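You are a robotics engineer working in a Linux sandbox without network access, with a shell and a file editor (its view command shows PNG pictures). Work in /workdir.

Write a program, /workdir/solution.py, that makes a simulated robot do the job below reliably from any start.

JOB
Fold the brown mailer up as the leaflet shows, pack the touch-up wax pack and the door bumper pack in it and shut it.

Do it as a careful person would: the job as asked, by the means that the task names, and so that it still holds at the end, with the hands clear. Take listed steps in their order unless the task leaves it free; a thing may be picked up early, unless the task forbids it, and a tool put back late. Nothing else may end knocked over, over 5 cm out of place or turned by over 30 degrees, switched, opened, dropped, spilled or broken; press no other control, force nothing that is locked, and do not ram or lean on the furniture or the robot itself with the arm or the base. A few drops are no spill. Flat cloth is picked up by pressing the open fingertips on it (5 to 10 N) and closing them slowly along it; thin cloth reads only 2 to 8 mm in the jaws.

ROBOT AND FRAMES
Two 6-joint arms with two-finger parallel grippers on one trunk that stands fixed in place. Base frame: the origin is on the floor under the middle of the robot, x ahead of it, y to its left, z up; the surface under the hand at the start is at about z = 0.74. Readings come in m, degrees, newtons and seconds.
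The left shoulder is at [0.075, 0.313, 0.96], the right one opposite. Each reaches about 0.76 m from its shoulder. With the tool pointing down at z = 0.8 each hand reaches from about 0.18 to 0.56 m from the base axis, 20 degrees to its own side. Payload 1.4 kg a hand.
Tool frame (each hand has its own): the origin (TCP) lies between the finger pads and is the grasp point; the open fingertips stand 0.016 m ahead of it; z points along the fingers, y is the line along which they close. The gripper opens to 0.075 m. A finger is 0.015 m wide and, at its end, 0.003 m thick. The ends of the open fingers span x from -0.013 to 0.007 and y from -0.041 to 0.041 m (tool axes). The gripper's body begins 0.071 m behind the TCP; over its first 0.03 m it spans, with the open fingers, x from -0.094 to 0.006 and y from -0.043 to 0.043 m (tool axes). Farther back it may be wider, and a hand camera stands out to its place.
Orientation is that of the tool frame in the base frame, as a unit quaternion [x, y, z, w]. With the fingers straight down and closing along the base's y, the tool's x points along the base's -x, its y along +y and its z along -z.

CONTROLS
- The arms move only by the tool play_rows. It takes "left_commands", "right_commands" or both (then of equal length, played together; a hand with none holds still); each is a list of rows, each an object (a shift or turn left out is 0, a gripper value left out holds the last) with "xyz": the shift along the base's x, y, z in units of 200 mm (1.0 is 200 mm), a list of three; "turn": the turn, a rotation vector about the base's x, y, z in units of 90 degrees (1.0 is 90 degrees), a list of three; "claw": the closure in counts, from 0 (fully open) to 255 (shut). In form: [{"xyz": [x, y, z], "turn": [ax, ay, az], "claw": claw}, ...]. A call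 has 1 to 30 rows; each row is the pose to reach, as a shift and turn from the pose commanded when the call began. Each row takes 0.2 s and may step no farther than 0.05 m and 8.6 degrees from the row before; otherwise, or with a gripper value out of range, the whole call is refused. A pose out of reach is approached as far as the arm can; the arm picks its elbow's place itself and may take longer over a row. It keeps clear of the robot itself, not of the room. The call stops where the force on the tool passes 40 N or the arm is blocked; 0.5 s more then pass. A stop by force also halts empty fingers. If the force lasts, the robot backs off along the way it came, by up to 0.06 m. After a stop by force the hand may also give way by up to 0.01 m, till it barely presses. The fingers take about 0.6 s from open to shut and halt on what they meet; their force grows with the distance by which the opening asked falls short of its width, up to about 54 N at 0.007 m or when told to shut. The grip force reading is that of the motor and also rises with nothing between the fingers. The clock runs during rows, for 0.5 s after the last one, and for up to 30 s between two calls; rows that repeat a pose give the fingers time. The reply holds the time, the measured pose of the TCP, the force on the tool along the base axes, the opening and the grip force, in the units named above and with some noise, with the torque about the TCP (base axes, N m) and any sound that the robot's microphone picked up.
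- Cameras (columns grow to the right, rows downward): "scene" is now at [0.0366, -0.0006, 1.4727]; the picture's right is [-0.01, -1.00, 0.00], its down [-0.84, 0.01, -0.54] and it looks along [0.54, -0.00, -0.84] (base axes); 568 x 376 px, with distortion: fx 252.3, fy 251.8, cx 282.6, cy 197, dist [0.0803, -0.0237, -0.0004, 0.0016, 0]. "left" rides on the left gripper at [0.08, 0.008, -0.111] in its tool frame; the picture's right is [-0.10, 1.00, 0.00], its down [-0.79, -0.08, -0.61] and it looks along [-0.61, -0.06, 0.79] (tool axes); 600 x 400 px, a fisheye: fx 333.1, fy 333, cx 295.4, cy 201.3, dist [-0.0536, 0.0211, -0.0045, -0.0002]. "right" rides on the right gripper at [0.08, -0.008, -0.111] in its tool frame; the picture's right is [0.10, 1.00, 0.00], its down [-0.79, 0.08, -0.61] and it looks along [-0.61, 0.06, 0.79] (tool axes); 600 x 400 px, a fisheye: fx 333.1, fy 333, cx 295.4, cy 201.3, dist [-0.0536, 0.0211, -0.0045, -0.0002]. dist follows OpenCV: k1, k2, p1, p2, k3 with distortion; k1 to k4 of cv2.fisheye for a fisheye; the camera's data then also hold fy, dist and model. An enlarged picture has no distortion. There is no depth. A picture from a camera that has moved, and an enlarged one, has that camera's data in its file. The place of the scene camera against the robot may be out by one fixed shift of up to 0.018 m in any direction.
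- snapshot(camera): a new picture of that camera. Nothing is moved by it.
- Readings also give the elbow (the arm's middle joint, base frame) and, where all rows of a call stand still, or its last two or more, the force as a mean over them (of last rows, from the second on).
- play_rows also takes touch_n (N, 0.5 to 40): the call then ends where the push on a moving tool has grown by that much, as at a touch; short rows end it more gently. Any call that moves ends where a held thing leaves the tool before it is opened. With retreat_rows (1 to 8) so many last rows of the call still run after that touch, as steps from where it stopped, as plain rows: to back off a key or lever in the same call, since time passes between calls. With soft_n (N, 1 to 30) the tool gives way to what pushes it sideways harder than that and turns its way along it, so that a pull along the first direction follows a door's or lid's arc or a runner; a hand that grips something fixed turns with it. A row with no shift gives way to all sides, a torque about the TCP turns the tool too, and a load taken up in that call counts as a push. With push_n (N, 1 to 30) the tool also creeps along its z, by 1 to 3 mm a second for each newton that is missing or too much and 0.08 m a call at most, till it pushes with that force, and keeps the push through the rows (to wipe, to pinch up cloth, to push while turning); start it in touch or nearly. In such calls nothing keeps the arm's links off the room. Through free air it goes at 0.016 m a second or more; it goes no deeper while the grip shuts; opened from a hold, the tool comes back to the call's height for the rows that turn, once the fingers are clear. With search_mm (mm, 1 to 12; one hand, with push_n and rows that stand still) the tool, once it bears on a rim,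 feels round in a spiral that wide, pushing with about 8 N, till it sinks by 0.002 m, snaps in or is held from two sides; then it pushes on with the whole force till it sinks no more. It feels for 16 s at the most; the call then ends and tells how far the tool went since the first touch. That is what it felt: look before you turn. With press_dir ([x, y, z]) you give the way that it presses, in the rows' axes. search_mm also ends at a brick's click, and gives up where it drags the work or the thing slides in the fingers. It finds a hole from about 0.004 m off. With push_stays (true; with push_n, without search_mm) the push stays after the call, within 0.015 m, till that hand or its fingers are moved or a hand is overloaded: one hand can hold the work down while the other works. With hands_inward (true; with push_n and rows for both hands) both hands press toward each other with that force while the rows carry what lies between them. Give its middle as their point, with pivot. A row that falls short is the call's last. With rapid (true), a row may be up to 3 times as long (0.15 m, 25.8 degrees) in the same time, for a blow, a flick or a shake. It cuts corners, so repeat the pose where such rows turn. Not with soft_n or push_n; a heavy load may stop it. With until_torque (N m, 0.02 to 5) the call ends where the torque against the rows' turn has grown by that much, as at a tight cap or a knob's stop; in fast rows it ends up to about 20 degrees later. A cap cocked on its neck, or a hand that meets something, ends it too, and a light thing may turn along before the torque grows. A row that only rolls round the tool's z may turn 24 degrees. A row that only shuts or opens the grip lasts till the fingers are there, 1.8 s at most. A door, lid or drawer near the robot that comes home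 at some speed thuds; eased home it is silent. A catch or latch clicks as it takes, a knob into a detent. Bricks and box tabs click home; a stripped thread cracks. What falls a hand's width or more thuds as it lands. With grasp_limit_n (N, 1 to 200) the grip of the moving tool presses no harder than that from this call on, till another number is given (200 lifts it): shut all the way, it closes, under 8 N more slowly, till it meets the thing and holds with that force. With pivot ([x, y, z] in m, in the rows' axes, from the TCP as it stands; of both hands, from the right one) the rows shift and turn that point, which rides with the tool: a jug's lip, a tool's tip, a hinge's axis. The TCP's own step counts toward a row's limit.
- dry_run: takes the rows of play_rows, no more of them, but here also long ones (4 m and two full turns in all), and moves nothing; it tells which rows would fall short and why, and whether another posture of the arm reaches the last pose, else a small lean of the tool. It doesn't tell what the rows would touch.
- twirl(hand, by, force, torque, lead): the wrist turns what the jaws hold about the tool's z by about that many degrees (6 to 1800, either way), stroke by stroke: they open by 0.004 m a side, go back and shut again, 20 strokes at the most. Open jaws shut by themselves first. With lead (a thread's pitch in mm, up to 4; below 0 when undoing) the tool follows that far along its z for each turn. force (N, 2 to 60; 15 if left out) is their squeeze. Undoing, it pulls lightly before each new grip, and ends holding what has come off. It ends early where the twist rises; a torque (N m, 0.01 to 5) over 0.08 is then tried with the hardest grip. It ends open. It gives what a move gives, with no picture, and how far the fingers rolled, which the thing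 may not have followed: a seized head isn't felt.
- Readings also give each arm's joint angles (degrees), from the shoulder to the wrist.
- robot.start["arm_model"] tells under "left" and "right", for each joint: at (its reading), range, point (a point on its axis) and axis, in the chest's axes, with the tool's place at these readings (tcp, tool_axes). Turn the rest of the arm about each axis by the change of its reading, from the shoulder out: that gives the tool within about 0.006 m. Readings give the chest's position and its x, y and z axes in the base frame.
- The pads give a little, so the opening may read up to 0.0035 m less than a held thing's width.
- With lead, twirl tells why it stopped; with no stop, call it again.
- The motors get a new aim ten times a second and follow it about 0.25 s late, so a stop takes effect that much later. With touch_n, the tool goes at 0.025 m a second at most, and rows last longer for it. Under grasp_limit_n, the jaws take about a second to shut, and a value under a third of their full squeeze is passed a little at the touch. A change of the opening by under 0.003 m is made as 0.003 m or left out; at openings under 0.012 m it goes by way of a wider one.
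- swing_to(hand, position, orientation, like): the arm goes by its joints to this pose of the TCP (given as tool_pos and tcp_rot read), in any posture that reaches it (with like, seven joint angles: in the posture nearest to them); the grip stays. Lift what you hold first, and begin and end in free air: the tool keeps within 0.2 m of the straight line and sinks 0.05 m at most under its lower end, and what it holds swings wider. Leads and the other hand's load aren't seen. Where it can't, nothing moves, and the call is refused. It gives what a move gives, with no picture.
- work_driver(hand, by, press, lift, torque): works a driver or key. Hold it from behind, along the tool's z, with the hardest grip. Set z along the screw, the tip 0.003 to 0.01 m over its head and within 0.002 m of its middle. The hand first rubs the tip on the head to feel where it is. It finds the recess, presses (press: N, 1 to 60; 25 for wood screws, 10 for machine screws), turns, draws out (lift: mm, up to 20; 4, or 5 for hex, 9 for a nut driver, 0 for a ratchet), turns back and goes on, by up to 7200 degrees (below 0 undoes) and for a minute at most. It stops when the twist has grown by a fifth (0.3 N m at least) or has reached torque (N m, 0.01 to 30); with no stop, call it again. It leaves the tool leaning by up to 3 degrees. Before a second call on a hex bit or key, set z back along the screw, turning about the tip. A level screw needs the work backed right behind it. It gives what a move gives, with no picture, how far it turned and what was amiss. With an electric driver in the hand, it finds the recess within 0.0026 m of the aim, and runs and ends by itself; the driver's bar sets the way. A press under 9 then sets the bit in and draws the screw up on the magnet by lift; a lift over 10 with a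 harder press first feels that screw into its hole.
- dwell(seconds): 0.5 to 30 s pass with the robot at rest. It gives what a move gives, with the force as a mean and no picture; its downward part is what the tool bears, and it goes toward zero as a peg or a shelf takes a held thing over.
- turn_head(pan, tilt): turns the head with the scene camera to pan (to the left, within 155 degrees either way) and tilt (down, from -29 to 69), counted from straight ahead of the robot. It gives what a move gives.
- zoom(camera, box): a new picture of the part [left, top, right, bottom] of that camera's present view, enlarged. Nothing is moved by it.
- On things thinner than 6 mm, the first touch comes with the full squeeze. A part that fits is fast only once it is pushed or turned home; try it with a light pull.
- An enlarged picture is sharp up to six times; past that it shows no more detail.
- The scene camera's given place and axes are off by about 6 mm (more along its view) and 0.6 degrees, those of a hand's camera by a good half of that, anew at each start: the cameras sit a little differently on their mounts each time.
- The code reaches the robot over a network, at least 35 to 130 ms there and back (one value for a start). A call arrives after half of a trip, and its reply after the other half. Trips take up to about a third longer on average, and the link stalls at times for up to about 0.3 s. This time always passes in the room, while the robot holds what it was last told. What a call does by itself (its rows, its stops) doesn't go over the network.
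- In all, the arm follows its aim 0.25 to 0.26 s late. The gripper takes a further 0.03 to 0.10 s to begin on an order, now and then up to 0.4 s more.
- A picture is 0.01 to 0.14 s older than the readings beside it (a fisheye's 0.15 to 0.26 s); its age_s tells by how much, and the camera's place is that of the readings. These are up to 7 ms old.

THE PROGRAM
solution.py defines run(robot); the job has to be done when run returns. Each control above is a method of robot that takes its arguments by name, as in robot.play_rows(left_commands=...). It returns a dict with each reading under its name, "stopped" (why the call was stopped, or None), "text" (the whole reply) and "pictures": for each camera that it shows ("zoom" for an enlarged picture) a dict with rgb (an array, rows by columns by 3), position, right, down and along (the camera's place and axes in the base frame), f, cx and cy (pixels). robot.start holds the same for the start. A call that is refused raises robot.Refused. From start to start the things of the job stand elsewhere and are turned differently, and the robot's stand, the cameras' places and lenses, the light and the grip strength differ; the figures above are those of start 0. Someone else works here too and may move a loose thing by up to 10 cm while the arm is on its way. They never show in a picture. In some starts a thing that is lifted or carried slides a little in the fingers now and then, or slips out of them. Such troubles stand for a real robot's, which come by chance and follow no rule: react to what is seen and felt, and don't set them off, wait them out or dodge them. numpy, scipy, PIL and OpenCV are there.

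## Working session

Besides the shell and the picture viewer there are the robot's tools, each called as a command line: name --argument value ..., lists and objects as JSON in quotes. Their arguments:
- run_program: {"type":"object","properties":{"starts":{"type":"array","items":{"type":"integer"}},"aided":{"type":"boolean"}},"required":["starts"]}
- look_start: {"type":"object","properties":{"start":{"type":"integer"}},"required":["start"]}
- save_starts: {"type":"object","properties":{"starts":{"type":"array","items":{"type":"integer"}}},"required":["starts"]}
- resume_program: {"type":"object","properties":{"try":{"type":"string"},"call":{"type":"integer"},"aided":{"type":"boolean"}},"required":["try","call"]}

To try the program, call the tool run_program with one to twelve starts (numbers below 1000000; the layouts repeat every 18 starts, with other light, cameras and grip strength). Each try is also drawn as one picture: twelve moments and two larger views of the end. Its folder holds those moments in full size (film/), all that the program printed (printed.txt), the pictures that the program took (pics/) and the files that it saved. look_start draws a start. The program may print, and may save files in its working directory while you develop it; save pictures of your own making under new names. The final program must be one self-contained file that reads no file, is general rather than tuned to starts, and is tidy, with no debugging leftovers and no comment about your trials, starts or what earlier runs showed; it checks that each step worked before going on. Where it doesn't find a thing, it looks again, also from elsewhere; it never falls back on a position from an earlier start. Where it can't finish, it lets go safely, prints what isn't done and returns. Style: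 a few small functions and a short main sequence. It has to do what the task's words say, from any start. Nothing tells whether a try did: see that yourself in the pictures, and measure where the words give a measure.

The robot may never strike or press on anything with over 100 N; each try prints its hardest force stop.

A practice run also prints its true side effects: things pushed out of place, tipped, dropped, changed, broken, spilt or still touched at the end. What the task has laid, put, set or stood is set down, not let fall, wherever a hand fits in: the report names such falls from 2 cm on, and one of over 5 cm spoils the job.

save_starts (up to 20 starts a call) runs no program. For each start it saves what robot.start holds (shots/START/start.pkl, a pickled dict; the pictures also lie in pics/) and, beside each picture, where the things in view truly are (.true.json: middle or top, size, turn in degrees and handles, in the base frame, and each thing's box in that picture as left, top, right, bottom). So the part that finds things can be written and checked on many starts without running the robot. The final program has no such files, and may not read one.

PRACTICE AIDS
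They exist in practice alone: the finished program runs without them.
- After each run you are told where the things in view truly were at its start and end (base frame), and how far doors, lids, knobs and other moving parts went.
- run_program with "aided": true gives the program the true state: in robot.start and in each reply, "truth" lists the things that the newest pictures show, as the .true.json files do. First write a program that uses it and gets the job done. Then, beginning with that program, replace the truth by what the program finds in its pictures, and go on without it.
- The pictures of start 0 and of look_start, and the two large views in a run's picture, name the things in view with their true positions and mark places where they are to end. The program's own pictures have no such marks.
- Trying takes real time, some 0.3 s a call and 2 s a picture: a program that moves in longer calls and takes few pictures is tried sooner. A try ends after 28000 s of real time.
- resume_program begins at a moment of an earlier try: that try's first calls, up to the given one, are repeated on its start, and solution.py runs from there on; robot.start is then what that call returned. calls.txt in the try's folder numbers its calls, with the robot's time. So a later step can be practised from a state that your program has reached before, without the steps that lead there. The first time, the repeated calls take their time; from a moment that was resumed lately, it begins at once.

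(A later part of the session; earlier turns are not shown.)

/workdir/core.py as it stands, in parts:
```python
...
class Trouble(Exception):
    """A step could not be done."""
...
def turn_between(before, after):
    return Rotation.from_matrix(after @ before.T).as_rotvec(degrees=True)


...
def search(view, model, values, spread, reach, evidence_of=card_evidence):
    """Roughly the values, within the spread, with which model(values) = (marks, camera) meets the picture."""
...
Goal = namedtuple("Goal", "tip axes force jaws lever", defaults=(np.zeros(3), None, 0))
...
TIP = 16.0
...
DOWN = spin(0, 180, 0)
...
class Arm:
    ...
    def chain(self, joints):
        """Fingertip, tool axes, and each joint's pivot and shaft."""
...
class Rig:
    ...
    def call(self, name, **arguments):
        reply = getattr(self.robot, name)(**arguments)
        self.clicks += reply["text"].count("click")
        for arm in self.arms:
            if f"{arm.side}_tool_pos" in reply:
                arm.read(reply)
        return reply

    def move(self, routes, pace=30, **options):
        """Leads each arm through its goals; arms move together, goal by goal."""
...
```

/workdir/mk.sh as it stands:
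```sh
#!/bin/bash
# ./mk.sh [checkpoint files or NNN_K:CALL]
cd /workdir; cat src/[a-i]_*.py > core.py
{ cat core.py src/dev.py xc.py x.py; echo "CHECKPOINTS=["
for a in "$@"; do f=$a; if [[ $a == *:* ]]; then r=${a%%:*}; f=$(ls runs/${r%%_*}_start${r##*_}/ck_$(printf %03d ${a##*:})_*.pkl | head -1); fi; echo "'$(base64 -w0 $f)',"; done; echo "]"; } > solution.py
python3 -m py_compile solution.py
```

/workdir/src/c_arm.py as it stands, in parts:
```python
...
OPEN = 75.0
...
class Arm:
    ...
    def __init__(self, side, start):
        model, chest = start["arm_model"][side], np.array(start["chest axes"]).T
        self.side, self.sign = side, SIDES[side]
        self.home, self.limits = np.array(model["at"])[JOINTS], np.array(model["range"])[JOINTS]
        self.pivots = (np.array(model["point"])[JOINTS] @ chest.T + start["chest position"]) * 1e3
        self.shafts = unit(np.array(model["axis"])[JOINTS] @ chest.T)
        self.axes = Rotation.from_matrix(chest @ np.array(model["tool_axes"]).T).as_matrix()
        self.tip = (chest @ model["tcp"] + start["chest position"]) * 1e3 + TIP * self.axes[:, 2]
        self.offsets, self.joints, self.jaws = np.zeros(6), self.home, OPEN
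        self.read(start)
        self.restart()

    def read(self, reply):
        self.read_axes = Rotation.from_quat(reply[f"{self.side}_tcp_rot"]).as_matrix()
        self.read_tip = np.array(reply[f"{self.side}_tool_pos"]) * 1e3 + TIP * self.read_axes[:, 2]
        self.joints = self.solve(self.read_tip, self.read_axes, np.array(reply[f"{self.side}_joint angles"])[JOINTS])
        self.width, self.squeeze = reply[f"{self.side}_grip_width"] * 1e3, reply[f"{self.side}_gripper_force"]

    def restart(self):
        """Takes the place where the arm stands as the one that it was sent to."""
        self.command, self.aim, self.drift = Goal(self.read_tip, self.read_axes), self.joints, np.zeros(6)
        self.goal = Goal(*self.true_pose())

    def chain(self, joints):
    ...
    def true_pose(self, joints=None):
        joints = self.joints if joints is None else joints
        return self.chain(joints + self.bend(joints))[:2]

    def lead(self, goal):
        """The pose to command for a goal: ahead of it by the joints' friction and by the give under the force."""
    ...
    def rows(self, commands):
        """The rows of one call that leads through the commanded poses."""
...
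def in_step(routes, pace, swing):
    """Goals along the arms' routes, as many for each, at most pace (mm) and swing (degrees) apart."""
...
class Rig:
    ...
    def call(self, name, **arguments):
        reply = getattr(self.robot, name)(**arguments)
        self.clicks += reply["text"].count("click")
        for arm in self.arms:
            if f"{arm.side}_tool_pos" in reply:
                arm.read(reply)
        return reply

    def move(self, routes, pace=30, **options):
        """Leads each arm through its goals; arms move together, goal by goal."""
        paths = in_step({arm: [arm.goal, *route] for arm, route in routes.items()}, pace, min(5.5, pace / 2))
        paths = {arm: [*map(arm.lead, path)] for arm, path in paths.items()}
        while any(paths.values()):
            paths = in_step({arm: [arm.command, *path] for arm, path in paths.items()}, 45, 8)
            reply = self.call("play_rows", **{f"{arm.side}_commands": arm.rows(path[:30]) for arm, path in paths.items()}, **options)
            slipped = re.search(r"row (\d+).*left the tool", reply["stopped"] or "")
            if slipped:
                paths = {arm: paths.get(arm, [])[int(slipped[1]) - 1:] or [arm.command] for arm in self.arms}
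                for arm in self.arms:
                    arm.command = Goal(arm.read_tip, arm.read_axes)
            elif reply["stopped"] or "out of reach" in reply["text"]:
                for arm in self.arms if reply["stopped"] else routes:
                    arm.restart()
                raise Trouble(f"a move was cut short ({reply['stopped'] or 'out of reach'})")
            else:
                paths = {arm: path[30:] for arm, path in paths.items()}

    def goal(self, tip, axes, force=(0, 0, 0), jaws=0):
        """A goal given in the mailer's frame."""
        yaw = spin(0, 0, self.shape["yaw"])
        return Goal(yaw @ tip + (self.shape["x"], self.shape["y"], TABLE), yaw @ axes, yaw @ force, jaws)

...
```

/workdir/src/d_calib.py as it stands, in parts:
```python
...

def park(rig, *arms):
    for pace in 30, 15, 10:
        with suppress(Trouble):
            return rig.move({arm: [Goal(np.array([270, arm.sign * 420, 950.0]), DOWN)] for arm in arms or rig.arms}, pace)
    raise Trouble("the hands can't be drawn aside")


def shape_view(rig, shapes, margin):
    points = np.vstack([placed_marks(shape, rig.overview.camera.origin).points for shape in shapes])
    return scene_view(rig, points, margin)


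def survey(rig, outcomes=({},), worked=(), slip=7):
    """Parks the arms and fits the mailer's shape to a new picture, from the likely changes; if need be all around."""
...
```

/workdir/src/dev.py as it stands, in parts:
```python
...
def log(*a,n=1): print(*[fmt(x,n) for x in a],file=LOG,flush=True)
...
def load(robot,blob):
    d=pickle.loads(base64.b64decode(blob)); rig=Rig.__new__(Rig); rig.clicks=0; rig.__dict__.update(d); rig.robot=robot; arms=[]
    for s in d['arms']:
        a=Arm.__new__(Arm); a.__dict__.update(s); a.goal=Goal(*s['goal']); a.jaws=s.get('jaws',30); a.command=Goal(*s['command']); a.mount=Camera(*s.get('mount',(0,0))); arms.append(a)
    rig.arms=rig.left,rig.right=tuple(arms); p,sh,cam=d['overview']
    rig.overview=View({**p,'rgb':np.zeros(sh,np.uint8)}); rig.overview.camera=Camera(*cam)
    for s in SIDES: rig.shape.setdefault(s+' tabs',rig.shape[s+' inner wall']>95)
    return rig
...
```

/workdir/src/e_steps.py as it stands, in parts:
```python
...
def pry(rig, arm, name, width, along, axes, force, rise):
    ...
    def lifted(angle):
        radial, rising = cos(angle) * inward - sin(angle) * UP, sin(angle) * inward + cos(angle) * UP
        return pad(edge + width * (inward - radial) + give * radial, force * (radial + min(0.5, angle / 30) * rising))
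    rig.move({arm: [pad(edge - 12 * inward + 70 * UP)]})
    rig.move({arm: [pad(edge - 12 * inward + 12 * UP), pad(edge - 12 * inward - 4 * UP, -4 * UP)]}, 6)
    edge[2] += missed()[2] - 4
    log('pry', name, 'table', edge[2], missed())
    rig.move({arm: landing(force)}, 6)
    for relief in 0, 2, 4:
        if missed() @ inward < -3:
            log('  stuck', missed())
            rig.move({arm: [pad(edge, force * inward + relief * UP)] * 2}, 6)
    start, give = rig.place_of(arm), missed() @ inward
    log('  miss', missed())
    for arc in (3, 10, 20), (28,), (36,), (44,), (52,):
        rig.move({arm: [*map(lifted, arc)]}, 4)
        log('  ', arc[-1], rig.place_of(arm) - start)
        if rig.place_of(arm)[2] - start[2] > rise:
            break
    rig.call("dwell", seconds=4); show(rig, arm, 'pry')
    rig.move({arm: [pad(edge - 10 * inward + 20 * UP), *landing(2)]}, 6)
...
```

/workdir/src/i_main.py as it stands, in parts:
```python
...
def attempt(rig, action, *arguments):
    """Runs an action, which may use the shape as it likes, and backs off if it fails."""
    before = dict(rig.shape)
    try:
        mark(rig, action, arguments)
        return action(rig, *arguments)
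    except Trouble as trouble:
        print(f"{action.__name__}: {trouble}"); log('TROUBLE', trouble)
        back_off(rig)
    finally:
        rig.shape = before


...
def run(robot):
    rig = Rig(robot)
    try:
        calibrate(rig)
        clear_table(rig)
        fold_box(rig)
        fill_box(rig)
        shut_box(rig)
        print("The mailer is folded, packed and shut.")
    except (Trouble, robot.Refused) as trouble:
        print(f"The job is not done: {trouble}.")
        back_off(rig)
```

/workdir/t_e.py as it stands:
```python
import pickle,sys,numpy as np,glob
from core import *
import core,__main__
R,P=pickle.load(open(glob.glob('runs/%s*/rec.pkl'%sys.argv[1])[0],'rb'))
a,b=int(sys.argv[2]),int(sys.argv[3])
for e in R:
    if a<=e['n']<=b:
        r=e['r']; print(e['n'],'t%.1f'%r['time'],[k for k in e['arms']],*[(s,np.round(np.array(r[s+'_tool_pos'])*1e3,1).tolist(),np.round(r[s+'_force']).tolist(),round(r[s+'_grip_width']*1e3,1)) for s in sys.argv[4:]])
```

```bash
cd /workdir; for s in 7 12 8 6 13; do awk '/^== .*fold_ears_r/{on=1} /^== .*raise/{exit} on' runs/100_start$s/log.txt | grep -E "entered|SV" | sed -E 's/ (L|rw|ag)[= ]\S*//g; s/ w 0.0//' | cut -c1-110; echo; done; awk '/^== .*fold_ears_r/{on=1} /^== .*ears_l/{exit} on' runs/100_start10/log.txt | grep -E "entered"; sed -n '/^== 216/,/^221/p' runs/100_start10/log.txt | cut -c1-250; python3 t_e.py 100_start10 217 223 left right
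```

```text
184 entered r tip 76.4 -128.5 14.5 err -0.5 0.4 1.2 rot 0.1 -0.1 0.1 F 0 -1 2
197 entered r tip -78.8 -129.5 12.3 err -3.4 -0.6 -0.8 rot 0.2 0.7 0.4 F -1 -1 2
211 SV 409 -2 -3 d(-0 +1 -0.6) F=76. B=73. lfe=0. rfe=86. lbe=0. rbe=84.
216 entered l tip 76.8 130.2 12.0 err -0.7 1.3 -0.1 rot 0.1 0.2 -0.0 F -3 1 2
229 entered l tip -79.0 129.0 11.9 err -2.7 0.0 0.5 rot -0.2 0.2 -0.2 F 0 0 3
243 SV 408 -2 -3 d(+1 -0 +0.1) F=75. B=72. lfe=90. rfe=86. lbe=86. rbe=84.

164 entered r tip 77.0 -128.3 13.6 err 0.1 0.6 0.4 rot -0.0 -0.1 -0.1 F 3 -1 -0
177 entered r tip -77.3 -128.7 12.8 err -1.9 0.2 -0.3 rot 0.2 0.1 -0.1 F 1 -1 3
191 SV 408 -2 -3 d(+0 -1 +0.3) F=76. B=72. lfe=0. rfe=86. lbe=0. rbe=88.
196 entered l tip 79.5 129.8 11.2 err 1.9 0.9 -0.8 rot 0.0 -0.2 0.2 F -1 0 3
209 entered l tip -78.2 129.2 10.5 err -1.9 0.3 -0.8 rot -0.1 0.5 0.2 F 1 2 3
223 SV 408 -2 -3 d(+0 -0 +0.2) F=75. B=72. lfe=91. rfe=86. lbe=84. rbe=88.

213 entered r tip 77.0 -129.4 15.3 err 1.0 -0.5 0.7 rot 0.0 -0.1 0.1 F -1 0 2
226 entered r tip -76.2 -129.8 13.6 err -1.3 -0.9 -0.3 rot 0.3 0.5 0.1 F -0 -1 3
240 SV 410 -5 -1 d(-1 +0 -0.0) F=79. B=75. lfe=0/-6 rfe=86. lbe=0. rbe=85.
245 entered l tip 76.7 128.5 13.6 err -0.4 -0.4 0.8 rot 0.1 0.0 0.1 F 4 2 1
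258 entered l tip -78.1 130.2 9.9 err -2.4 1.3 -2.5 rot -0.2 0.5 -0.2 F 0 2 2
272 SV 410 -4 -1 d(-1 -0 -0.2) F=78. B=72. lfe=93/89 rfe=86. lbe=85. rbe=85.

195 entered r tip 72.8 -129.5 11.7 err -4.6 -0.6 -0.6 rot -0.0 0.8 0.4 F -5 -1 2
208 entered r tip -78.8 -129.8 12.5 err -3.2 -0.9 -0.3 rot -0.0 0.3 0.2 F 2 -2 1
222 SV 406 0 -3 d(-2 +2 +0.6) F=75. B=70 lfe=0. rfe=86. rbe=86
227 entered l tip 77.6 130.2 12.0 err -0.3 1.3 0.7 rot 0.3 -0.3 -0.2 F 1 2 1
240 entered l tip -77.0 130.3 10.8 err -0.5 1.4 -0.3 rot 0.1 -0.0 -0.2 F 1 2 2
254 SV 406 0 -3 d(-2 +1 +0.4) F=74. B=70 lfe=90. rfe=86. lbe=86 rbe=86

195 entered r tip 77.4 -129.3 13.0 err 0.2 -0.4 0.3 rot 0.0 0.2 0.3 F -0 -0 1
208 entered r tip -78.3 -130.8 13.0 err -3.1 -1.9 -0.4 rot 0.2 0.6 0.0 F 1 -1 3
222 SV 407 -3 -2 d(-0 -0 +0.2) F=78. B=72. lfe=0. rfe=86. lbe=0. rbe=87.
227 entered l tip 75.5 127.5 11.6 err -2.2 -1.4 -0.1 rot -0.0 0.3 -0.2 F -1 1 3
240 entered l tip -78.0 129.1 11.6 err -1.9 0.2 -0.3 rot -0.0 0.4 -0.1 F 1 1 2
254 SV 407 -2 -2 d(-0 +0 +0.9) F=77. B=71. lfe=89. rfe=86. lbe=86. rbe=87.

189 entered r tip 77.4 -129.1 13.4 err 0.7 -0.2 -0.0 rot 0.1 -0.2 0.4 F 4 -1 0 w 0.0
202 entered r tip -77.3 -128.5 12.3 err -2.2 0.4 -1.2 rot -0.1 0.6 0.2 F 2 -2 1 w 0.0
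== 216_fold_ears_l
221 entered l tip 70.1 136.3 4.5 err -7.3 7.4 -7.7 rot 1.2 2.3 -1.2 F -4 -0 2 w 0.0
217 t490.2 ['right'] ('left', [268.7, 429.8, 961.3], [1.0, -0.0, -2.0], 0.0) ('right', [415.9, -149.0, 857.1], [-6.0, -0.0, 1.0], 0.0)
218 t492.2 ['right'] ('left', [268.8, 429.9, 961.4], [1.0, 0.0, -2.0], 0.0) ('right', [414.6, -148.9, 759.6], [-0.0, 0.0, 2.0], 0.0)
219 t495.2 ['right'] ('left', [268.9, 430.0, 961.6], [1.0, 0.0, -2.0], 0.0) ('right', [412.8, -150.6, 746.8], [1.0, 0.0, 20.0], 0.0)
220 t498.5 ['left'] ('left', [488.9, 194.0, 782.1], [-9.0, -1.0, 2.0], 0.0) ('right', [412.7, -150.4, 746.9], [2.0, 1.0, 18.0], 0.0)
221 t500.3 ['left'] ('left', [488.6, 144.2, 750.2], [-4.0, -0.0, 2.0], 0.0) ('right', [412.7, -150.4, 746.9], [-0.0, -1.0, 19.0], 0.0)
222 t501.6 ['left', 'right'] ('left', [476.4, 146.7, 752.6], [6.0, 0.0, -3.0], 0.0) ('right', [412.5, -150.1, 746.7], [1.0, -1.0, 19.0], 0.0)
223 t502.8 ['left', 'right'] ('left', [463.6, 144.0, 755.6], [8.0, 2.0, -0.0], 0.0) ('right', [412.5, -150.1, 746.7], [-0.0, -1.0, 20.0], 0.0)
```

```bash
cd /workdir; python3 - <<'E'
import pickle,numpy as np
np.set_printoptions(precision=1,suppress=True,linewidth=200)
for run,ns in (('100_start10',(220,221,223,226,234,237,241)),('100_start7',(216,229))):
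    R,P=pickle.load(open('runs/%s/rec.pkl'%run,'rb'))
    for e in R:
        if e['n'] in ns and 'left' in e['arms']:
            a=e['arms']['left']; print(e['n'],np.array(e['r']['left_joint angles']),'aim',a['aim'],'q-aim',a['q']-a['aim'])
E
sed -n 219,222p runs/100_start10/calls.txt; grep -c . runs/100_start10/printed.txt; cat fake.py | head -50
```

```text
220 [ -2.4  65.4   0.   63.5  59.7  34.3 -34.1] aim [ -2.2  63.2  66.7  54.7  32.9 -31.2] q-aim [-0.2  2.2 -3.1  4.9  1.4 -2.9]
221 [  3.6  66.7   0.   69.   43.8  33.9 -22.6] aim [  4.1  64.3  72.4  37.4  33.  -19.1] q-aim [-0.5  2.3 -3.2  6.2  0.9 -3.4]
223 [  3.4  61.4   0.   80.1  37.6  33.6 -15.8] aim [  3.9  58.4  83.7  32.4  32.9 -12.2] q-aim [-0.5  3.  -3.8  5.4  0.7 -3.7]
226 [  7.8  47.6   0.  116.2 -14.   37.1  32.8] aim [  8.4  45.8 117.5 -18.9  41.5  35.2] q-aim [-0.6  1.9 -1.2  4.8 -4.3 -2.3]
234 [ 14.9  28.9   0.  133.6   5.3  48.5 -67.4] aim [ 15.   28.4 134.    3.4  46.8 -67.5] q-aim [-0.1  0.6 -0.5  1.9  1.7  0. ]
237 [ 14.5  33.    0.  121.5  12.1  48.1 -68.5] aim [ 14.3  32.5 121.8  11.9  46.6 -68.3] q-aim [ 0.2  0.5 -0.3  0.2  1.5 -0.2]
241 [ 23.3  35.2   0.  118.2   7.   49.7 -57.3] aim [ 22.7  34.7 118.1   5.6  49.3 -57.3] q-aim [0.6 0.5 0.  1.4 0.4 0.1]
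216 [  3.3  66.5   0.   67.8  46.9  30.5 -26.5] aim [  3.4  66.5  68.   46.4  30.4 -26.2] q-aim [-0.1  0.1 -0.1  0.5  0.  -0.3]
229 [ 12.6  28.7   0.  133.1  11.3  43.2 -75.9] aim [ 12.6  29.  132.9  10.9  43.5 -75.6] q-aim [-0.  -0.3  0.4  0.2 -0.2 -0.2]
219 495.2 s play_rows
220 498.5 s play_rows
221 500.3 s play_rows
222 501.6 s play_rows
1
"""runs the steps on a kinematic stand-in and reports joint, stand and lead margins"""
import core, pickle, traceback, sys
from core import *
for n in 'show','log','peek','hpeek': setattr(core,n,lambda *a,**k:None)
ck=pickle.load(open('runs/034_start11/ck_cal.pkl','rb'))
class Fake(Rig):
    def __init__(s,**shape):
        s.arms=[]
        for st in ck['arms']:
            A=Arm.__new__(Arm); A.__dict__.update(st); A.goal=Goal(*st['goal']); A.command=Goal(*st['command']); A.offsets=np.zeros(6); s.arms.append(A)
        s.arms=s.left,s.right=tuple(s.arms); s.shape={**dict.fromkeys(PANELS,0),**shape}; s.clicks=0; s.seen={}
    def call(s,name,**k): return dict(stopped=None,text='')
    def move(s,routes,pace=30,**o):
        paths=in_step({a:[a.goal,*r] for a,r in routes.items()},pace,min(5.5,pace/2))
        where='/'.join('%s:%d'%(f.name,f.lineno) for f in traceback.extract_stack()[:-1] if 'core' in f.filename)
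        for a,p in paths.items():
            for g in p:
                c=a.lead(g); q=a.aim+a.torques(a.aim,g.force)[1]/STIFFNESS; a.joints=a.aim; a.width=g.jaws or 0; a.squeeze=0
                m=np.minimum(q-a.limits[:,0],a.limits[:,1]-q); m[2]=a.aim[2]-35; cam=c.tip+c.axes@(95,0,-131)
                bad={'j%d'%(m.argmin()+1):m.min()-6,'miss':1-np.linalg.norm(a.true_pose()[0]-g.tip),'lead':125-np.linalg.norm(c.tip-g.tip)}
                if 770<cam[2]<880: bad['stand']=cam[0]-175
                for k,v in bad.items():
                    if v<0: key=(where,a.side[0],k); s.seen[key]=min(s.seen.get(key,0),v)
        return dict(stopped=None,text='')
def test(f,*args,xs=(375,),yaws=(0,),**shape):
    for x in xs:
      for yaw in yaws:
        r=Fake(**{**dict(x=x,y=0,yaw=yaw),**{k.replace('_',' '):v for k,v in shape.items()}}); park(r)
        f(r,*[getattr(r,a) if a in('left','right') else a for a in args]); park(r)
        print(f.__name__,args,x,yaw,'; '.join('%s %s %s %.0f'%(*k,v) for k,v in r.seen.items()) or 'ok')
```

```bash
cd /workdir; cat > t_h.py <<'E'
import pickle,numpy as np,sys
from core import *
np.set_printoptions(precision=1,suppress=True,linewidth=200)
run,side,a,b=sys.argv[1],sys.argv[2],int(sys.argv[3]),int(sys.argv[4])
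R,P=pickle.load(open('runs/%s/rec.pkl'%run,'rb')); prev=None; cmd=None
for e in R:
    r=e['r']; ax=Rotation.from_quat(r[side+'_tcp_rot']).as_matrix(); tcp=np.array(r[side+'_tool_pos'])*1e3
    if side in e['arms']: cmd=e['arms'][side]['cmd']
    if a<=e['n']<=b:
        print(e['n'],'*' if side in e['arms'] else ' ','STOP' if r['stopped'] else '','tcp',tcp,'moved',tcp-prev[0],turn_between(prev[1],ax),'read-cmd',tcp-(cmd[0]-16*cmd[1][:,2]),turn_between(cmd[1],ax),'F',np.round(r[side+'_force']))
    prev=tcp,ax
E
python3 t_h.py 100_start10 left 155 162; echo; python3 t_h.py 105_start13 left 298 316;  grep -E "held thing" runs/105_start13/log.txt | cut -c1-400
```

```text
155 *  tcp [434.6  77.9 751.5] moved [-3.   1.5 -9.7] [0.4 0.9 0.1] read-cmd [ 58.8 -44.9  66.4] [-12.8 -11.1  -1.2] F [-1.  2. 23.]
156    tcp [434.6  77.9 751.4] moved [ 0.   0.  -0.1] [-0.1  0.1 -0. ] read-cmd [ 58.8 -44.9  66.3] [-12.9 -11.1  -1.2] F [-2.  1. 23.]
157   STOP tcp [438.   72.5 757.1] moved [ 3.4 -5.4  5.7] [-2.2 -0.7 -0.3] read-cmd [ 62.2 -50.3  72. ] [-15.1 -11.8  -1.4] F [ 1. -1. -0.]
158    tcp [438.6  74.8 755.7] moved [ 0.6  2.3 -1.4] [ 0.8 -0.1  0.3] read-cmd [ 62.8 -48.   70.6] [-14.2 -11.9  -1.2] F [0. 0. 1.]
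159 *  tcp [434.5 147.4 810.2] moved [-4.1 72.6 54.5] [ 1.7  1.2 -0.1] read-cmd [ -7.5   5.8 -14.6] [3.  1.7 0.5] F [ 0. -2. -2.]
160 *  tcp [267.4 428.4 961. ] moved [-167.1  281.   150.8] [37.1 35.9 86.6] read-cmd [-3.   1.5 -7.3] [-0.5  1.7  0.1] F [-2. -2. -1.]
162 *  tcp [437.1  78.3 852.6] moved [ 169.7 -350.1 -108.4] [-35.3 -35.2 -86.5] read-cmd [-4.8  7.7 -4.9] [2.9 1.  1.2] F [-5.  2.  1.]

298    tcp [416.7  85.4 802.5] moved [0.  0.1 0. ] [0. 0. 0.] read-cmd [ 29.7 -27.7  68.2] [-15.   -7.2  -1.7] F [-1.  2. 17.]
300    tcp [416.8  85.7 802.5] moved [0.1 0.3 0. ] [0. 0. 0.] read-cmd [ 29.8 -27.4  68.2] [-15.   -7.2  -1.7] F [-1.  2. 18.]
301   STOP tcp [419.2  82.7 812.5] moved [ 2.4 -3.  10. ] [-2.6 -1.2 -0.5] read-cmd [ 32.2 -30.4  78.2] [-17.6  -8.4  -2.2] F [0. 0. 1.]
302 *  tcp [417.4  85.4 802.3] moved [ -1.8   2.7 -10.2] [2.7 1.2 0.6] read-cmd [ 30.4 -27.7  68. ] [-14.9  -7.3  -1.6] F [-0.  2. 18.]
304    tcp [417.3  85.3 802.3] moved [-0.1 -0.1  0. ] [0. 0. 0.] read-cmd [ 30.3 -27.8  68. ] [-14.9  -7.3  -1.6] F [-2.  4. 19.]
306    tcp [417.1  85.4 802.3] moved [-0.2  0.1  0. ] [-0.1 -0.  -0.2] read-cmd [ 30.1 -27.7  68. ] [-15.   -7.2  -1.8] F [-1.  1. 19.]
308    tcp [417.5  85.7 802.1] moved [ 0.4  0.3 -0.2] [0.1 0.  0.2] read-cmd [ 30.5 -27.4  67.8] [-14.9  -7.3  -1.6] F [-2.  3. 19.]
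310    tcp [417.2  85.3 802.2] moved [-0.3 -0.4  0.1] [ 0.   0.2 -0. ] read-cmd [ 30.2 -27.8  67.9] [-14.9  -7.1  -1.6] F [-2.  2. 19.]
312    tcp [417.2  85.3 802.2] moved [0. 0. 0.] [-0.   0.   0.1] read-cmd [ 30.2 -27.8  67.9] [-14.9  -7.1  -1.5] F [-1.  2. 20.]
313    tcp [417.2  85.3 802.2] moved [0. 0. 0.] [0. 0. 0.] read-cmd [ 30.2 -27.8  67.9] [-14.9  -7.1  -1.5] F [-1.  2. 20.]
314 *  tcp [411.9 158.3 849.4] moved [-5.3 73.  47.2] [ 2.8 -1.4 -0.8] read-cmd [ -5.1   0.8 -16.6] [2.5 1.9 0.5] F [-1.  0. -1.]
315 *  tcp [275.  422.9 958.4] moved [-136.9  264.6  109. ] [ 40.8 -37.5 -86.9] read-cmd [  0.5   2.3 -10.3] [-0.8 -2.3  1. ] F [4. 1. 3.]
301 play_rows stopped in row 12 (right hand): the held thing left the tool; the commanded pose is now the measured one ['stopped in row 12 (right hand): the held thing left the tool; the commanded pose is now the measured one']
```

```bash
cd /workdir; cp x.py x_whole.py; cat > x.py <<'E'
STOP='none'; PEEK=False
def experiment(rig):
    a=rig.left
    def st(tag): log(tag,'read-cmd',a.read_tip-a.command.tip,'|',turn_between(a.command.axes,a.read_axes),'read-aim',a.read_tip-a.chain(a.aim)[0],'|',turn_between(a.chain(a.aim)[1],a.read_axes))
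    def tour():
        out=[]
        for p in (350,300,850),(400,200,820),(300,250,900),(420,330,880),(330,200,830),(270,420,950):
            rig.move({a:[Goal(np.array(p,float),DOWN)]}); out.append(np.r_[a.read_tip-a.chain(a.aim)[0],turn_between(a.chain(a.aim)[1],a.read_axes)])
        log('tour',np.mean(out,0),n=2)
    tour()
    r=rig.robot.dry_run(left_commands=[{"xyz":[0,0,0]}]); log({k:v for k,v in r.items() if k!='pictures'})
    for k in range(3):
        rig.robot.play_rows(left_commands=[{"xyz":[0.03,-0.02*k,-0.06],"turn":[0.02,0.02,0]}])
        if k==0: tour()
        c=a.command; j=list(rig.last['left_joint angles'])
        r=rig.call('swing_to',hand='left',position=((c.tip-TIP*c.axes[:,2])/1e3).tolist(),orientation=Rotation.from_matrix(c.axes).as_quat().tolist(),like=j); st('swung t%.1f'%r['time']); log(r['text'][:200])
        rig.call('dwell',seconds=0.5); st('dwell t%.1f'%rig.last['time'])
        tour()
E
./mk.sh
```

```text
(no output)
```

run_program --starts '[0]' --aided true

```text
start 0: the program ran to its end; ended at 61 s after 40 calls; force stops 0; side effects: none; picture: runs/106_start0/film.png
truly, at the start (base frame, m): brown mailer middle [0.442, 0.086, 0.741], turned -133.0 degrees; touch-up wax pack middle [0.494, 0.355, 0.749], turned 70.0 degrees; brown mailer inside top [0.445, 0.084, 0.743], turned -133.0 degrees; door bumper pack middle [0.508, -0.324, 0.749], turned -72.0 degrees; cabinet hinge carton middle [0.42, 0.83, 0.832], turned 180.0 degrees; black bar pull middle [0.581, 0.75, 0.825], turned -95.0 degrees; brown mailer left front ear middle [0.458, 0.229, 0.741], turned to -0.0 degrees (shut 90.0, open 0.0); cabinet face frame middle [0.082, 0.892, 0.834], turned -177.0 degrees
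truly, at the end (base frame, m): brown mailer middle [0.442, 0.086, 0.741], turned -133.0 degrees; touch-up wax pack middle [0.494, 0.355, 0.749], turned 70.0 degrees; brown mailer inside top [0.445, 0.084, 0.743], turned -133.0 degrees; door bumper pack middle [0.508, -0.324, 0.749], turned -72.0 degrees; brown mailer left front ear middle [0.458, 0.229, 0.741], turned to -0.0 degrees (shut 90.0, open 0.0); brown mailer front wall middle [0.378, 0.147, 0.741], turned to 0.0 degrees (shut 90.0, open 0.0); brown mailer left outer wall middle [0.528, 0.177, 0.741], turned to -0.0 degrees (shut 90.0, open 0.0); brown mailer left wall top middle [0.551, 0.203, 0.741], turned to 0.0 degrees (shut 90.0, open 0.0); brown mailer left inner wall middle [0.575, 0.228, 0.741], turned to 0.0 degrees (shut 90.0, open 0.0); brown mailer right front ear middle [0.3, 0.062, 0.741], turned to -0.0 degrees (shut 90.0, open 0.0)
truly, parts that move: brown mailer left front ear turns from 90 (shut) to 0 (open) degrees: -0 at the start, -0 to -0 on the way, -0 at the end; brown mailer front wall turns from 90 (shut) to 0 (open) degrees: 0 at the start, 0 to 0 on the way, 0 at the end; brown mailer left outer wall turns from 90 (shut) to 0 (open) degrees: -0 at the start, -0 to -0 on the way, -0 at the end; brown mailer left wall top turns from 90 (shut) to 0 (open) degrees: 0 at the start, 0 to 0 on the way, 0 at the end; brown mailer left inner wall turns from 90 (shut) to 0 (open) degrees: 0 at the start, 0 to 0 on the way, 0 at the end; brown mailer right front ear turns from 90 (shut) to 0 (open) degrees: -0 at the start, -0 to -0 on the way, -0 at the end; brown mailer left back ear turns from 90 (shut) to 0 (open) degrees: 0 at the start, 0 to 0 on the way, 0 at the end; brown mailer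 right outer wall turns from 90 (shut) to 0 (open) degrees: -0 at the start, -0 to -0 on the way, -0 at the end
```

```bash
cd /workdir; cut -c1-420 runs/106_start0/log.txt | grep -vE "^(left|right|chest|time)"
```

```text
tour -0.77 -1.94 -0.23 -0.55 0.14 0.01
{'stopped': None, 'text': 'every row is in reach', 'every row is in reach': '', 'truth': [{'name': 'brown mailer', 'centre': [0.442, 0.086, 0.741], 'size': [0.186, 0.113, 0.003], 'yaw': -133.0, 'tilt': 0, 'foot_top_z': [0.74, 0.743]}, {'name': 'touch-up wax pack', 'centre': [0.494, 0.355, 0.749], 'size': [0.11, 0.045, 0.018], 'yaw': 70.0, 'tilt': 0, 'foot_top_z': [0.74, 0.758]}, {'name': 'brown mailer inside', 'top':
tour 5.32 -1.04 -12.52 1.34 1.82 -0.04
swung t23.4 read-cmd -0.7 0.1 -5.3 | -0.0 1.0 0.5 read-aim -0.4 0.9 -5.7 | -0.5 1.4 0.3
dwell t24.4 read-cmd -0.6 0.2 -5.2 | 0.1 0.9 0.5 read-aim -0.3 1.0 -5.6 | -0.4 1.3 0.3
tour -0.80 -1.12 -0.31 -0.27 0.10 -0.00
swung t36.4 read-cmd -1.0 -0.7 -5.5 | -0.0 1.1 0.2 read-aim -0.7 0.1 -5.9 | -0.5 1.5 0.1
dwell t37.5 read-cmd -0.9 -0.4 -5.5 | 0.1 1.1 0.2 read-aim -0.6 0.4 -5.9 | -0.4 1.5 0.1
tour -0.85 -0.55 -0.44 -0.25 0.10 -0.10
swung t49.5 read-cmd -1.2 -0.7 -5.4 | -0.0 1.4 0.1 read-aim -0.9 0.1 -5.8 | -0.5 1.7 0.0
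dwell t50.6 read-cmd -1.0 -0.5 -5.3 | 0.1 1.4 0.1 read-aim -0.7 0.3 -5.7 | -0.4 1.7 0.0
tour -0.86 -0.45 0.16 -0.23 0.19 0.02
```

```bash
cd /workdir; cp x_whole.py x.py; python3 - <<'E'
import re
s=open('src/e_steps.py').read()
a=s.index("    for relief in 0, 2, 4:"); b=s.index("    start, give = rig.place_of")
open('src/e_steps.py','w').write(s[:a]+s[b:])
s=open('src/c_arm.py').read()
s=s.replace("""        self.offsets, self.joints, self.jaws = np.zeros(6), self.home, OPEN
        self.read(start)
        self.restart()
""","""        self.offsets, self.joints, self.jaws = np.zeros(6), self.home, OPEN
        self.read(start)
        self.restart()
""")
s=s.replace('''        """Takes the place where the arm stands as the one that it was sent to."""
        self.command, self.aim, self.drift = Goal(self.read_tip, self.read_axes), self.joints, np.zeros(6)
        self.goal = Goal(*self.true_pose())
''','''        """Takes the place where the arm stands as the one that it was sent to, which holds only roughly."""
        self.command, self.aim, self.drift = Goal(self.read_tip, self.read_axes), self.joints, np.zeros(6)
        self.goal, self.adrift = Goal(*self.true_pose()), True
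''')
s=s.replace('''        reply = getattr(self.robot, name)(**arguments)
''','''        try:
            reply = getattr(self.robot, name)(**arguments)
        except self.robot.Refused as refusal:
            raise Trouble(f"{name} was refused ({refusal})") from refusal
''')
a=s.index("        while any(paths.values()):"); b=s.index("    def goal(self, tip")
s=s[:a]+'''        resting = {arm: Goal(arm.read_tip, arm.read_axes) for arm in self.arms if arm not in routes}
        while any(paths.values()):
            paths = in_step({arm: [arm.command, *path] for arm, path in paths.items()}, 45, 8)
            reply = self.call("play_rows", **{f"{arm.side}_commands": arm.rows(path[:30]) for arm, path in paths.items()}, **options)
            slipped = re.search(r"row (\\d+).*left the tool", reply["stopped"] or "")
            if slipped:
                paths = {arm: paths.get(arm, [])[int(slipped[1]) - 1:] or [arm.command] for arm in self.arms}
                for arm in self.arms:
                    arm.command, arm.adrift = resting.get(arm, Goal(arm.read_tip, arm.read_axes)), True
            elif reply["stopped"] or "out of reach" in reply["text"]:
                for arm in self.arms if reply["stopped"] else routes:
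                    arm.restart()
                raise Trouble(f"a move was cut short ({reply['stopped'] or 'out of reach'})")
            else:
                paths = {arm: path[30:] for arm, path in paths.items()}

    def swing(self, arm, goal):
        """Sends an arm to a goal by its joints, after which its commanded pose is exactly known."""
        arm.aim = arm.home
        tip, axes = arm.lead(goal)[:2]
        reply = self.call("swing_to", hand=arm.side, position=((tip - TIP * axes[:, 2]) / 1e3).tolist(),
                          orientation=Rotation.from_matrix(axes).as_quat().tolist(), like=np.insert(arm.aim, 2, 0).tolist())
        arm.command, arm.adrift = Goal(tip, axes), False
        if reply["stopped"]:
            arm.restart()
            raise Trouble(f"a swing was cut short ({reply['stopped']})")

'''+s[b:]
open('src/c_arm.py','w').write(s)
s=open('src/d_calib.py').read()
a=s.index("def park("); b=s.index("def shape_view")
s=s[:a]+'''def park(rig, *arms):
    """Draws the arms aside, out of the scene camera's view of the mailer."""
    goals = {arm: Goal(np.array([270, arm.sign * 420, 950.0]), DOWN) for arm in arms or rig.arms}
    for pace in 30, 15:
        with suppress(Trouble):
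            rig.move({arm: [goal] for arm, goal in goals.items()}, pace)
            break
    for arm, goal in goals.items():
        if arm.adrift:
            rig.swing(arm, goal)


'''+s[b:]
open('src/d_calib.py','w').write(s)
s=open('src/i_main.py').read()
s=s.replace("except (Trouble, robot.Refused) as trouble:","except Trouble as trouble:")
open('src/i_main.py','w').write(s)
s=open('src/dev.py').read()
s=s.replace("a.jaws=s.get('jaws',30);","a.jaws=s.get('jaws',30); a.adrift=s.get('adrift',True);")
open('src/dev.py','w').write(s)
E
sed -n '/^== 442/,$p' runs/100_start6/log.txt | cut -c1-220 | head -30; grep -n "stopped" runs/100_start6/log.txt | cut -c1-150;  grep -n "stopped" runs/100_start8/log.txt | cut -c1-150
```

```text
== 442_fold_tuck_r
446 tuck held r tip 54.5 -25.6 199.2 err 0.1 -1.6 -4.2 rot -0.6 0.1 -0.1 F -0 -1 8 w 2.3
447 twisted r tip 12.0 -24.3 138.1 err -13.3 -0.3 -39.8 rot -2.6 7.8 1.2 F 0 -0 4 w 2.3
454 SV 446 -5 1 d(-3 +2 +0.5) F=91. B=89. lfe=89. rfe=86/90 lbe=85 rbe=86/90 lo=90. lt=80/91 li=100/88 ro=90. rt=80/94 ri=100/86 L=2/34 lw=92. rw=91. T=88 ag -0.02 0.08
== 454_carry_box
463 SV 477 73 -6 d(-5 +2 +0.2) F=92. B=89. lfe=89. rfe=86 lbe=85/90 rbe=86 lo=90. lt=80/91 li=100/88 ro=90 rt=80 ri=100 L=1/33 lw=92. rw=91 T=88/7 ag -0.13 0.08
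== 463_carry_box
472 SV 477 73 -6 d(-53 -74 +7.2) F=92. B=89. lfe=89. rfe=86 lbe=85/90 rbe=86 lo=90. lt=80/91 li=100/88 ro=90 rt=80 ri=100 L=1/33 lw=92. rw=91 T=88/8 ag -0.08 -0.06
GAVE UP the mailer's shape can't be made out
```

```bash
cd /workdir; for r in 100_start8 100_start12 100_start6 097_start1 097_start2 087_start0; do echo $r; grep -B2 -A3 "twisted r" runs/$r/log.txt | grep -E "tuck held|twisted|SV" | sed -E 's/ (lfe|lbe|rfe|rbe|ro|rt|ri|lo|lt|li)=\S*//g' | cut -c1-150; done;  grep -E "SV" runs/100_start6/log.txt | tail -7 | head -4 | sed -E 's/ (lfe|lbe|rfe|rbe|ro|rt|ri|lo|lt|li)=\S*//g'; python3 t_e.py 100_start6 443 452 right
```

```text
100_start8
519 tuck held r tip 59.8 -24.5 205.7 err 1.4 -0.5 2.3 rot -1.7 1.4 0.1 F -0 -1 7 w 2.2
520 twisted r tip 31.1 -24.4 182.5 err 2.6 -0.4 3.6 rot -0.5 1.9 -1.1 F -1 -1 7 w 2.5
525 SV 388 0 1 d(-1 -1 +0.1) F=91. B=90. lw=91. rw=93. T=46 ag 0.24
532 SV 378 5 15 d(-1 -1 -0.1) F=90. B=89. lw=91. rw=93. T=46 ag 0.26
100_start12
458 tuck held r tip 58.1 -24.7 199.9 err -1.6 -0.7 -3.5 rot -0.4 0.3 -0.2 F 0 -1 9 w 2.2
459 twisted r tip 30.7 -25.7 181.5 err 1.0 -1.7 2.5 rot 0.2 -0.4 -0.5 F -1 -0 8 w 2.2
464 SV 385 1 -0 d(-1 -1 +0.0) F=91. B=89. lw=94. rw=88. T=46 ag 0.23
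471 SV 378 6 14 d(-0 -2 +0.3) F=90. B=89. L=-0. lw=94. rw=88. T=46 ag 0.22
100_start6
446 tuck held r tip 54.5 -25.6 199.2 err 0.1 -1.6 -4.2 rot -0.6 0.1 -0.1 F -0 -1 8 w 2.3
447 twisted r tip 12.0 -24.3 138.1 err -13.3 -0.3 -39.8 rot -2.6 7.8 1.2 F 0 -0 4 w 2.3
454 SV 446 -5 1 d(-3 +2 +0.5) F=91. B=89. L=2/34 lw=92. rw=91. T=88 ag -0.02 0.08
463 SV 477 73 -6 d(-5 +2 +0.2) F=92. B=89. L=1/33 lw=92. rw=91 T=88/7 ag -0.13 0.08
097_start1
639 tuck held r tip 58.6 -25.7 198.0 err -1.3 -1.7 -5.3 rot -0.8 0.4 -0.2 F 4 1 10 w 2.4
640 twisted r tip 30.9 -25.5 180.2 err 1.0 -1.5 1.1 rot 0.4 -0.5 -0.4 F 0 -0 8 w 2.4
645 SV 390 1 -4 d(-1 +0 -0.1) F=90. B=89 L=1 lw=92. rw=90. T=45 ag 0.19
652 SV 379 6 14 d(-1 -0 +0.7) F=90. B=88. L=0. lw=92. rw=90. T=45 ag 0.17
097_start2
608 tuck held r tip 57.3 -24.5 200.0 err -2.2 -0.5 -3.4 rot -0.5 0.3 -0.1 F 1 -0 9 w 2.3
609 twisted r tip 30.6 -24.7 179.5 err 0.9 -0.7 0.5 rot -0.0 -0.2 -0.2 F 0 1 10 w 2.3
614 SV 392 10 -3 d(-1 +0 +0.5) F=91. B=89. L=1. lw=92. rw=90. T=45 ag 0.17
621 SV 375 7 14 d(-0 +0 +0.5) F=91. B=88. L=-0. lw=92. rw=90. T=45 ag 0.18
087_start0
417 tuck held r tip 58.2 -24.6 199.1 err -1.0 -0.6 -4.2 rot -0.6 0.1 -0.3 F -1 -2 8 w 2.2
418 twisted r tip 29.2 -24.6 180.5 err -0.2 -0.6 1.5 rot 0.1 -0.5 -0.2 F 0 -1 9 w 2.2
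423 SV 390 2 -1 d(-0 -1 +0.0) F=90. B=89. lw=92. rw=89. T=46 ag 0.17
430 SV 378 8 14 d(-1 -1 +0.1) F=90. B=89. L=-1. lw=92. rw=89. T=46 ag 0.16
383 SV 388 0 1 d(-1 -0 +0.8) F=90. B=89 L=2 rw=12. ag 0.22
401 SV 388 0 1 d(-1 -0 +0.7) F=90. B=89. L=2. rw=11. ag 0.22
422 SV 387 0 1 d(-2 +1 +0.1) F=90. B=89. L=2. lw=92. rw=11. ag 0.19
442 SV 387 -0 1 d(-2 +1 +0.5) F=90. B=89. L=2. lw=92. rw=91. ag 0.19
443 t969.7 ['right'] ('right', [443.5, -97.7, 1015.1], [-9.0, -2.0, -5.0], 44.5)
444 t971.6 ['right'] ('right', [446.1, -44.8, 956.6], [5.0, 0.0, 3.0], 44.5)
445 t973.4 ['right'] ('right', [445.0, -44.5, 954.0], [-4.0, -1.0, 0.0], 2.7)
446 t974.9 ['right'] ('right', [445.6, -45.6, 952.5], [-0.0, -1.0, 8.0], 2.3)
447 t980.3 ['right'] ('right', [396.9, -41.7, 867.9], [0.0, -0.0, 4.0], 2.3)
448 t988.8 [] ('right', [396.7, -42.7, 867.2], [2.0, -0.0, 4.0], 2.3)
449 t991.2 ['right'] ('right', [416.2, -44.1, 925.0], [-1.0, 1.0, 1.0], 2.3)
450 t994.5 ['right'] ('right', [364.4, -103.7, 972.2], [5.0, 4.0, 1.0], 30.4)
451 t999.8 ['left', 'right'] ('right', [264.0, -418.5, 966.7], [-4.0, 3.0, -2.0], 30.4)
```

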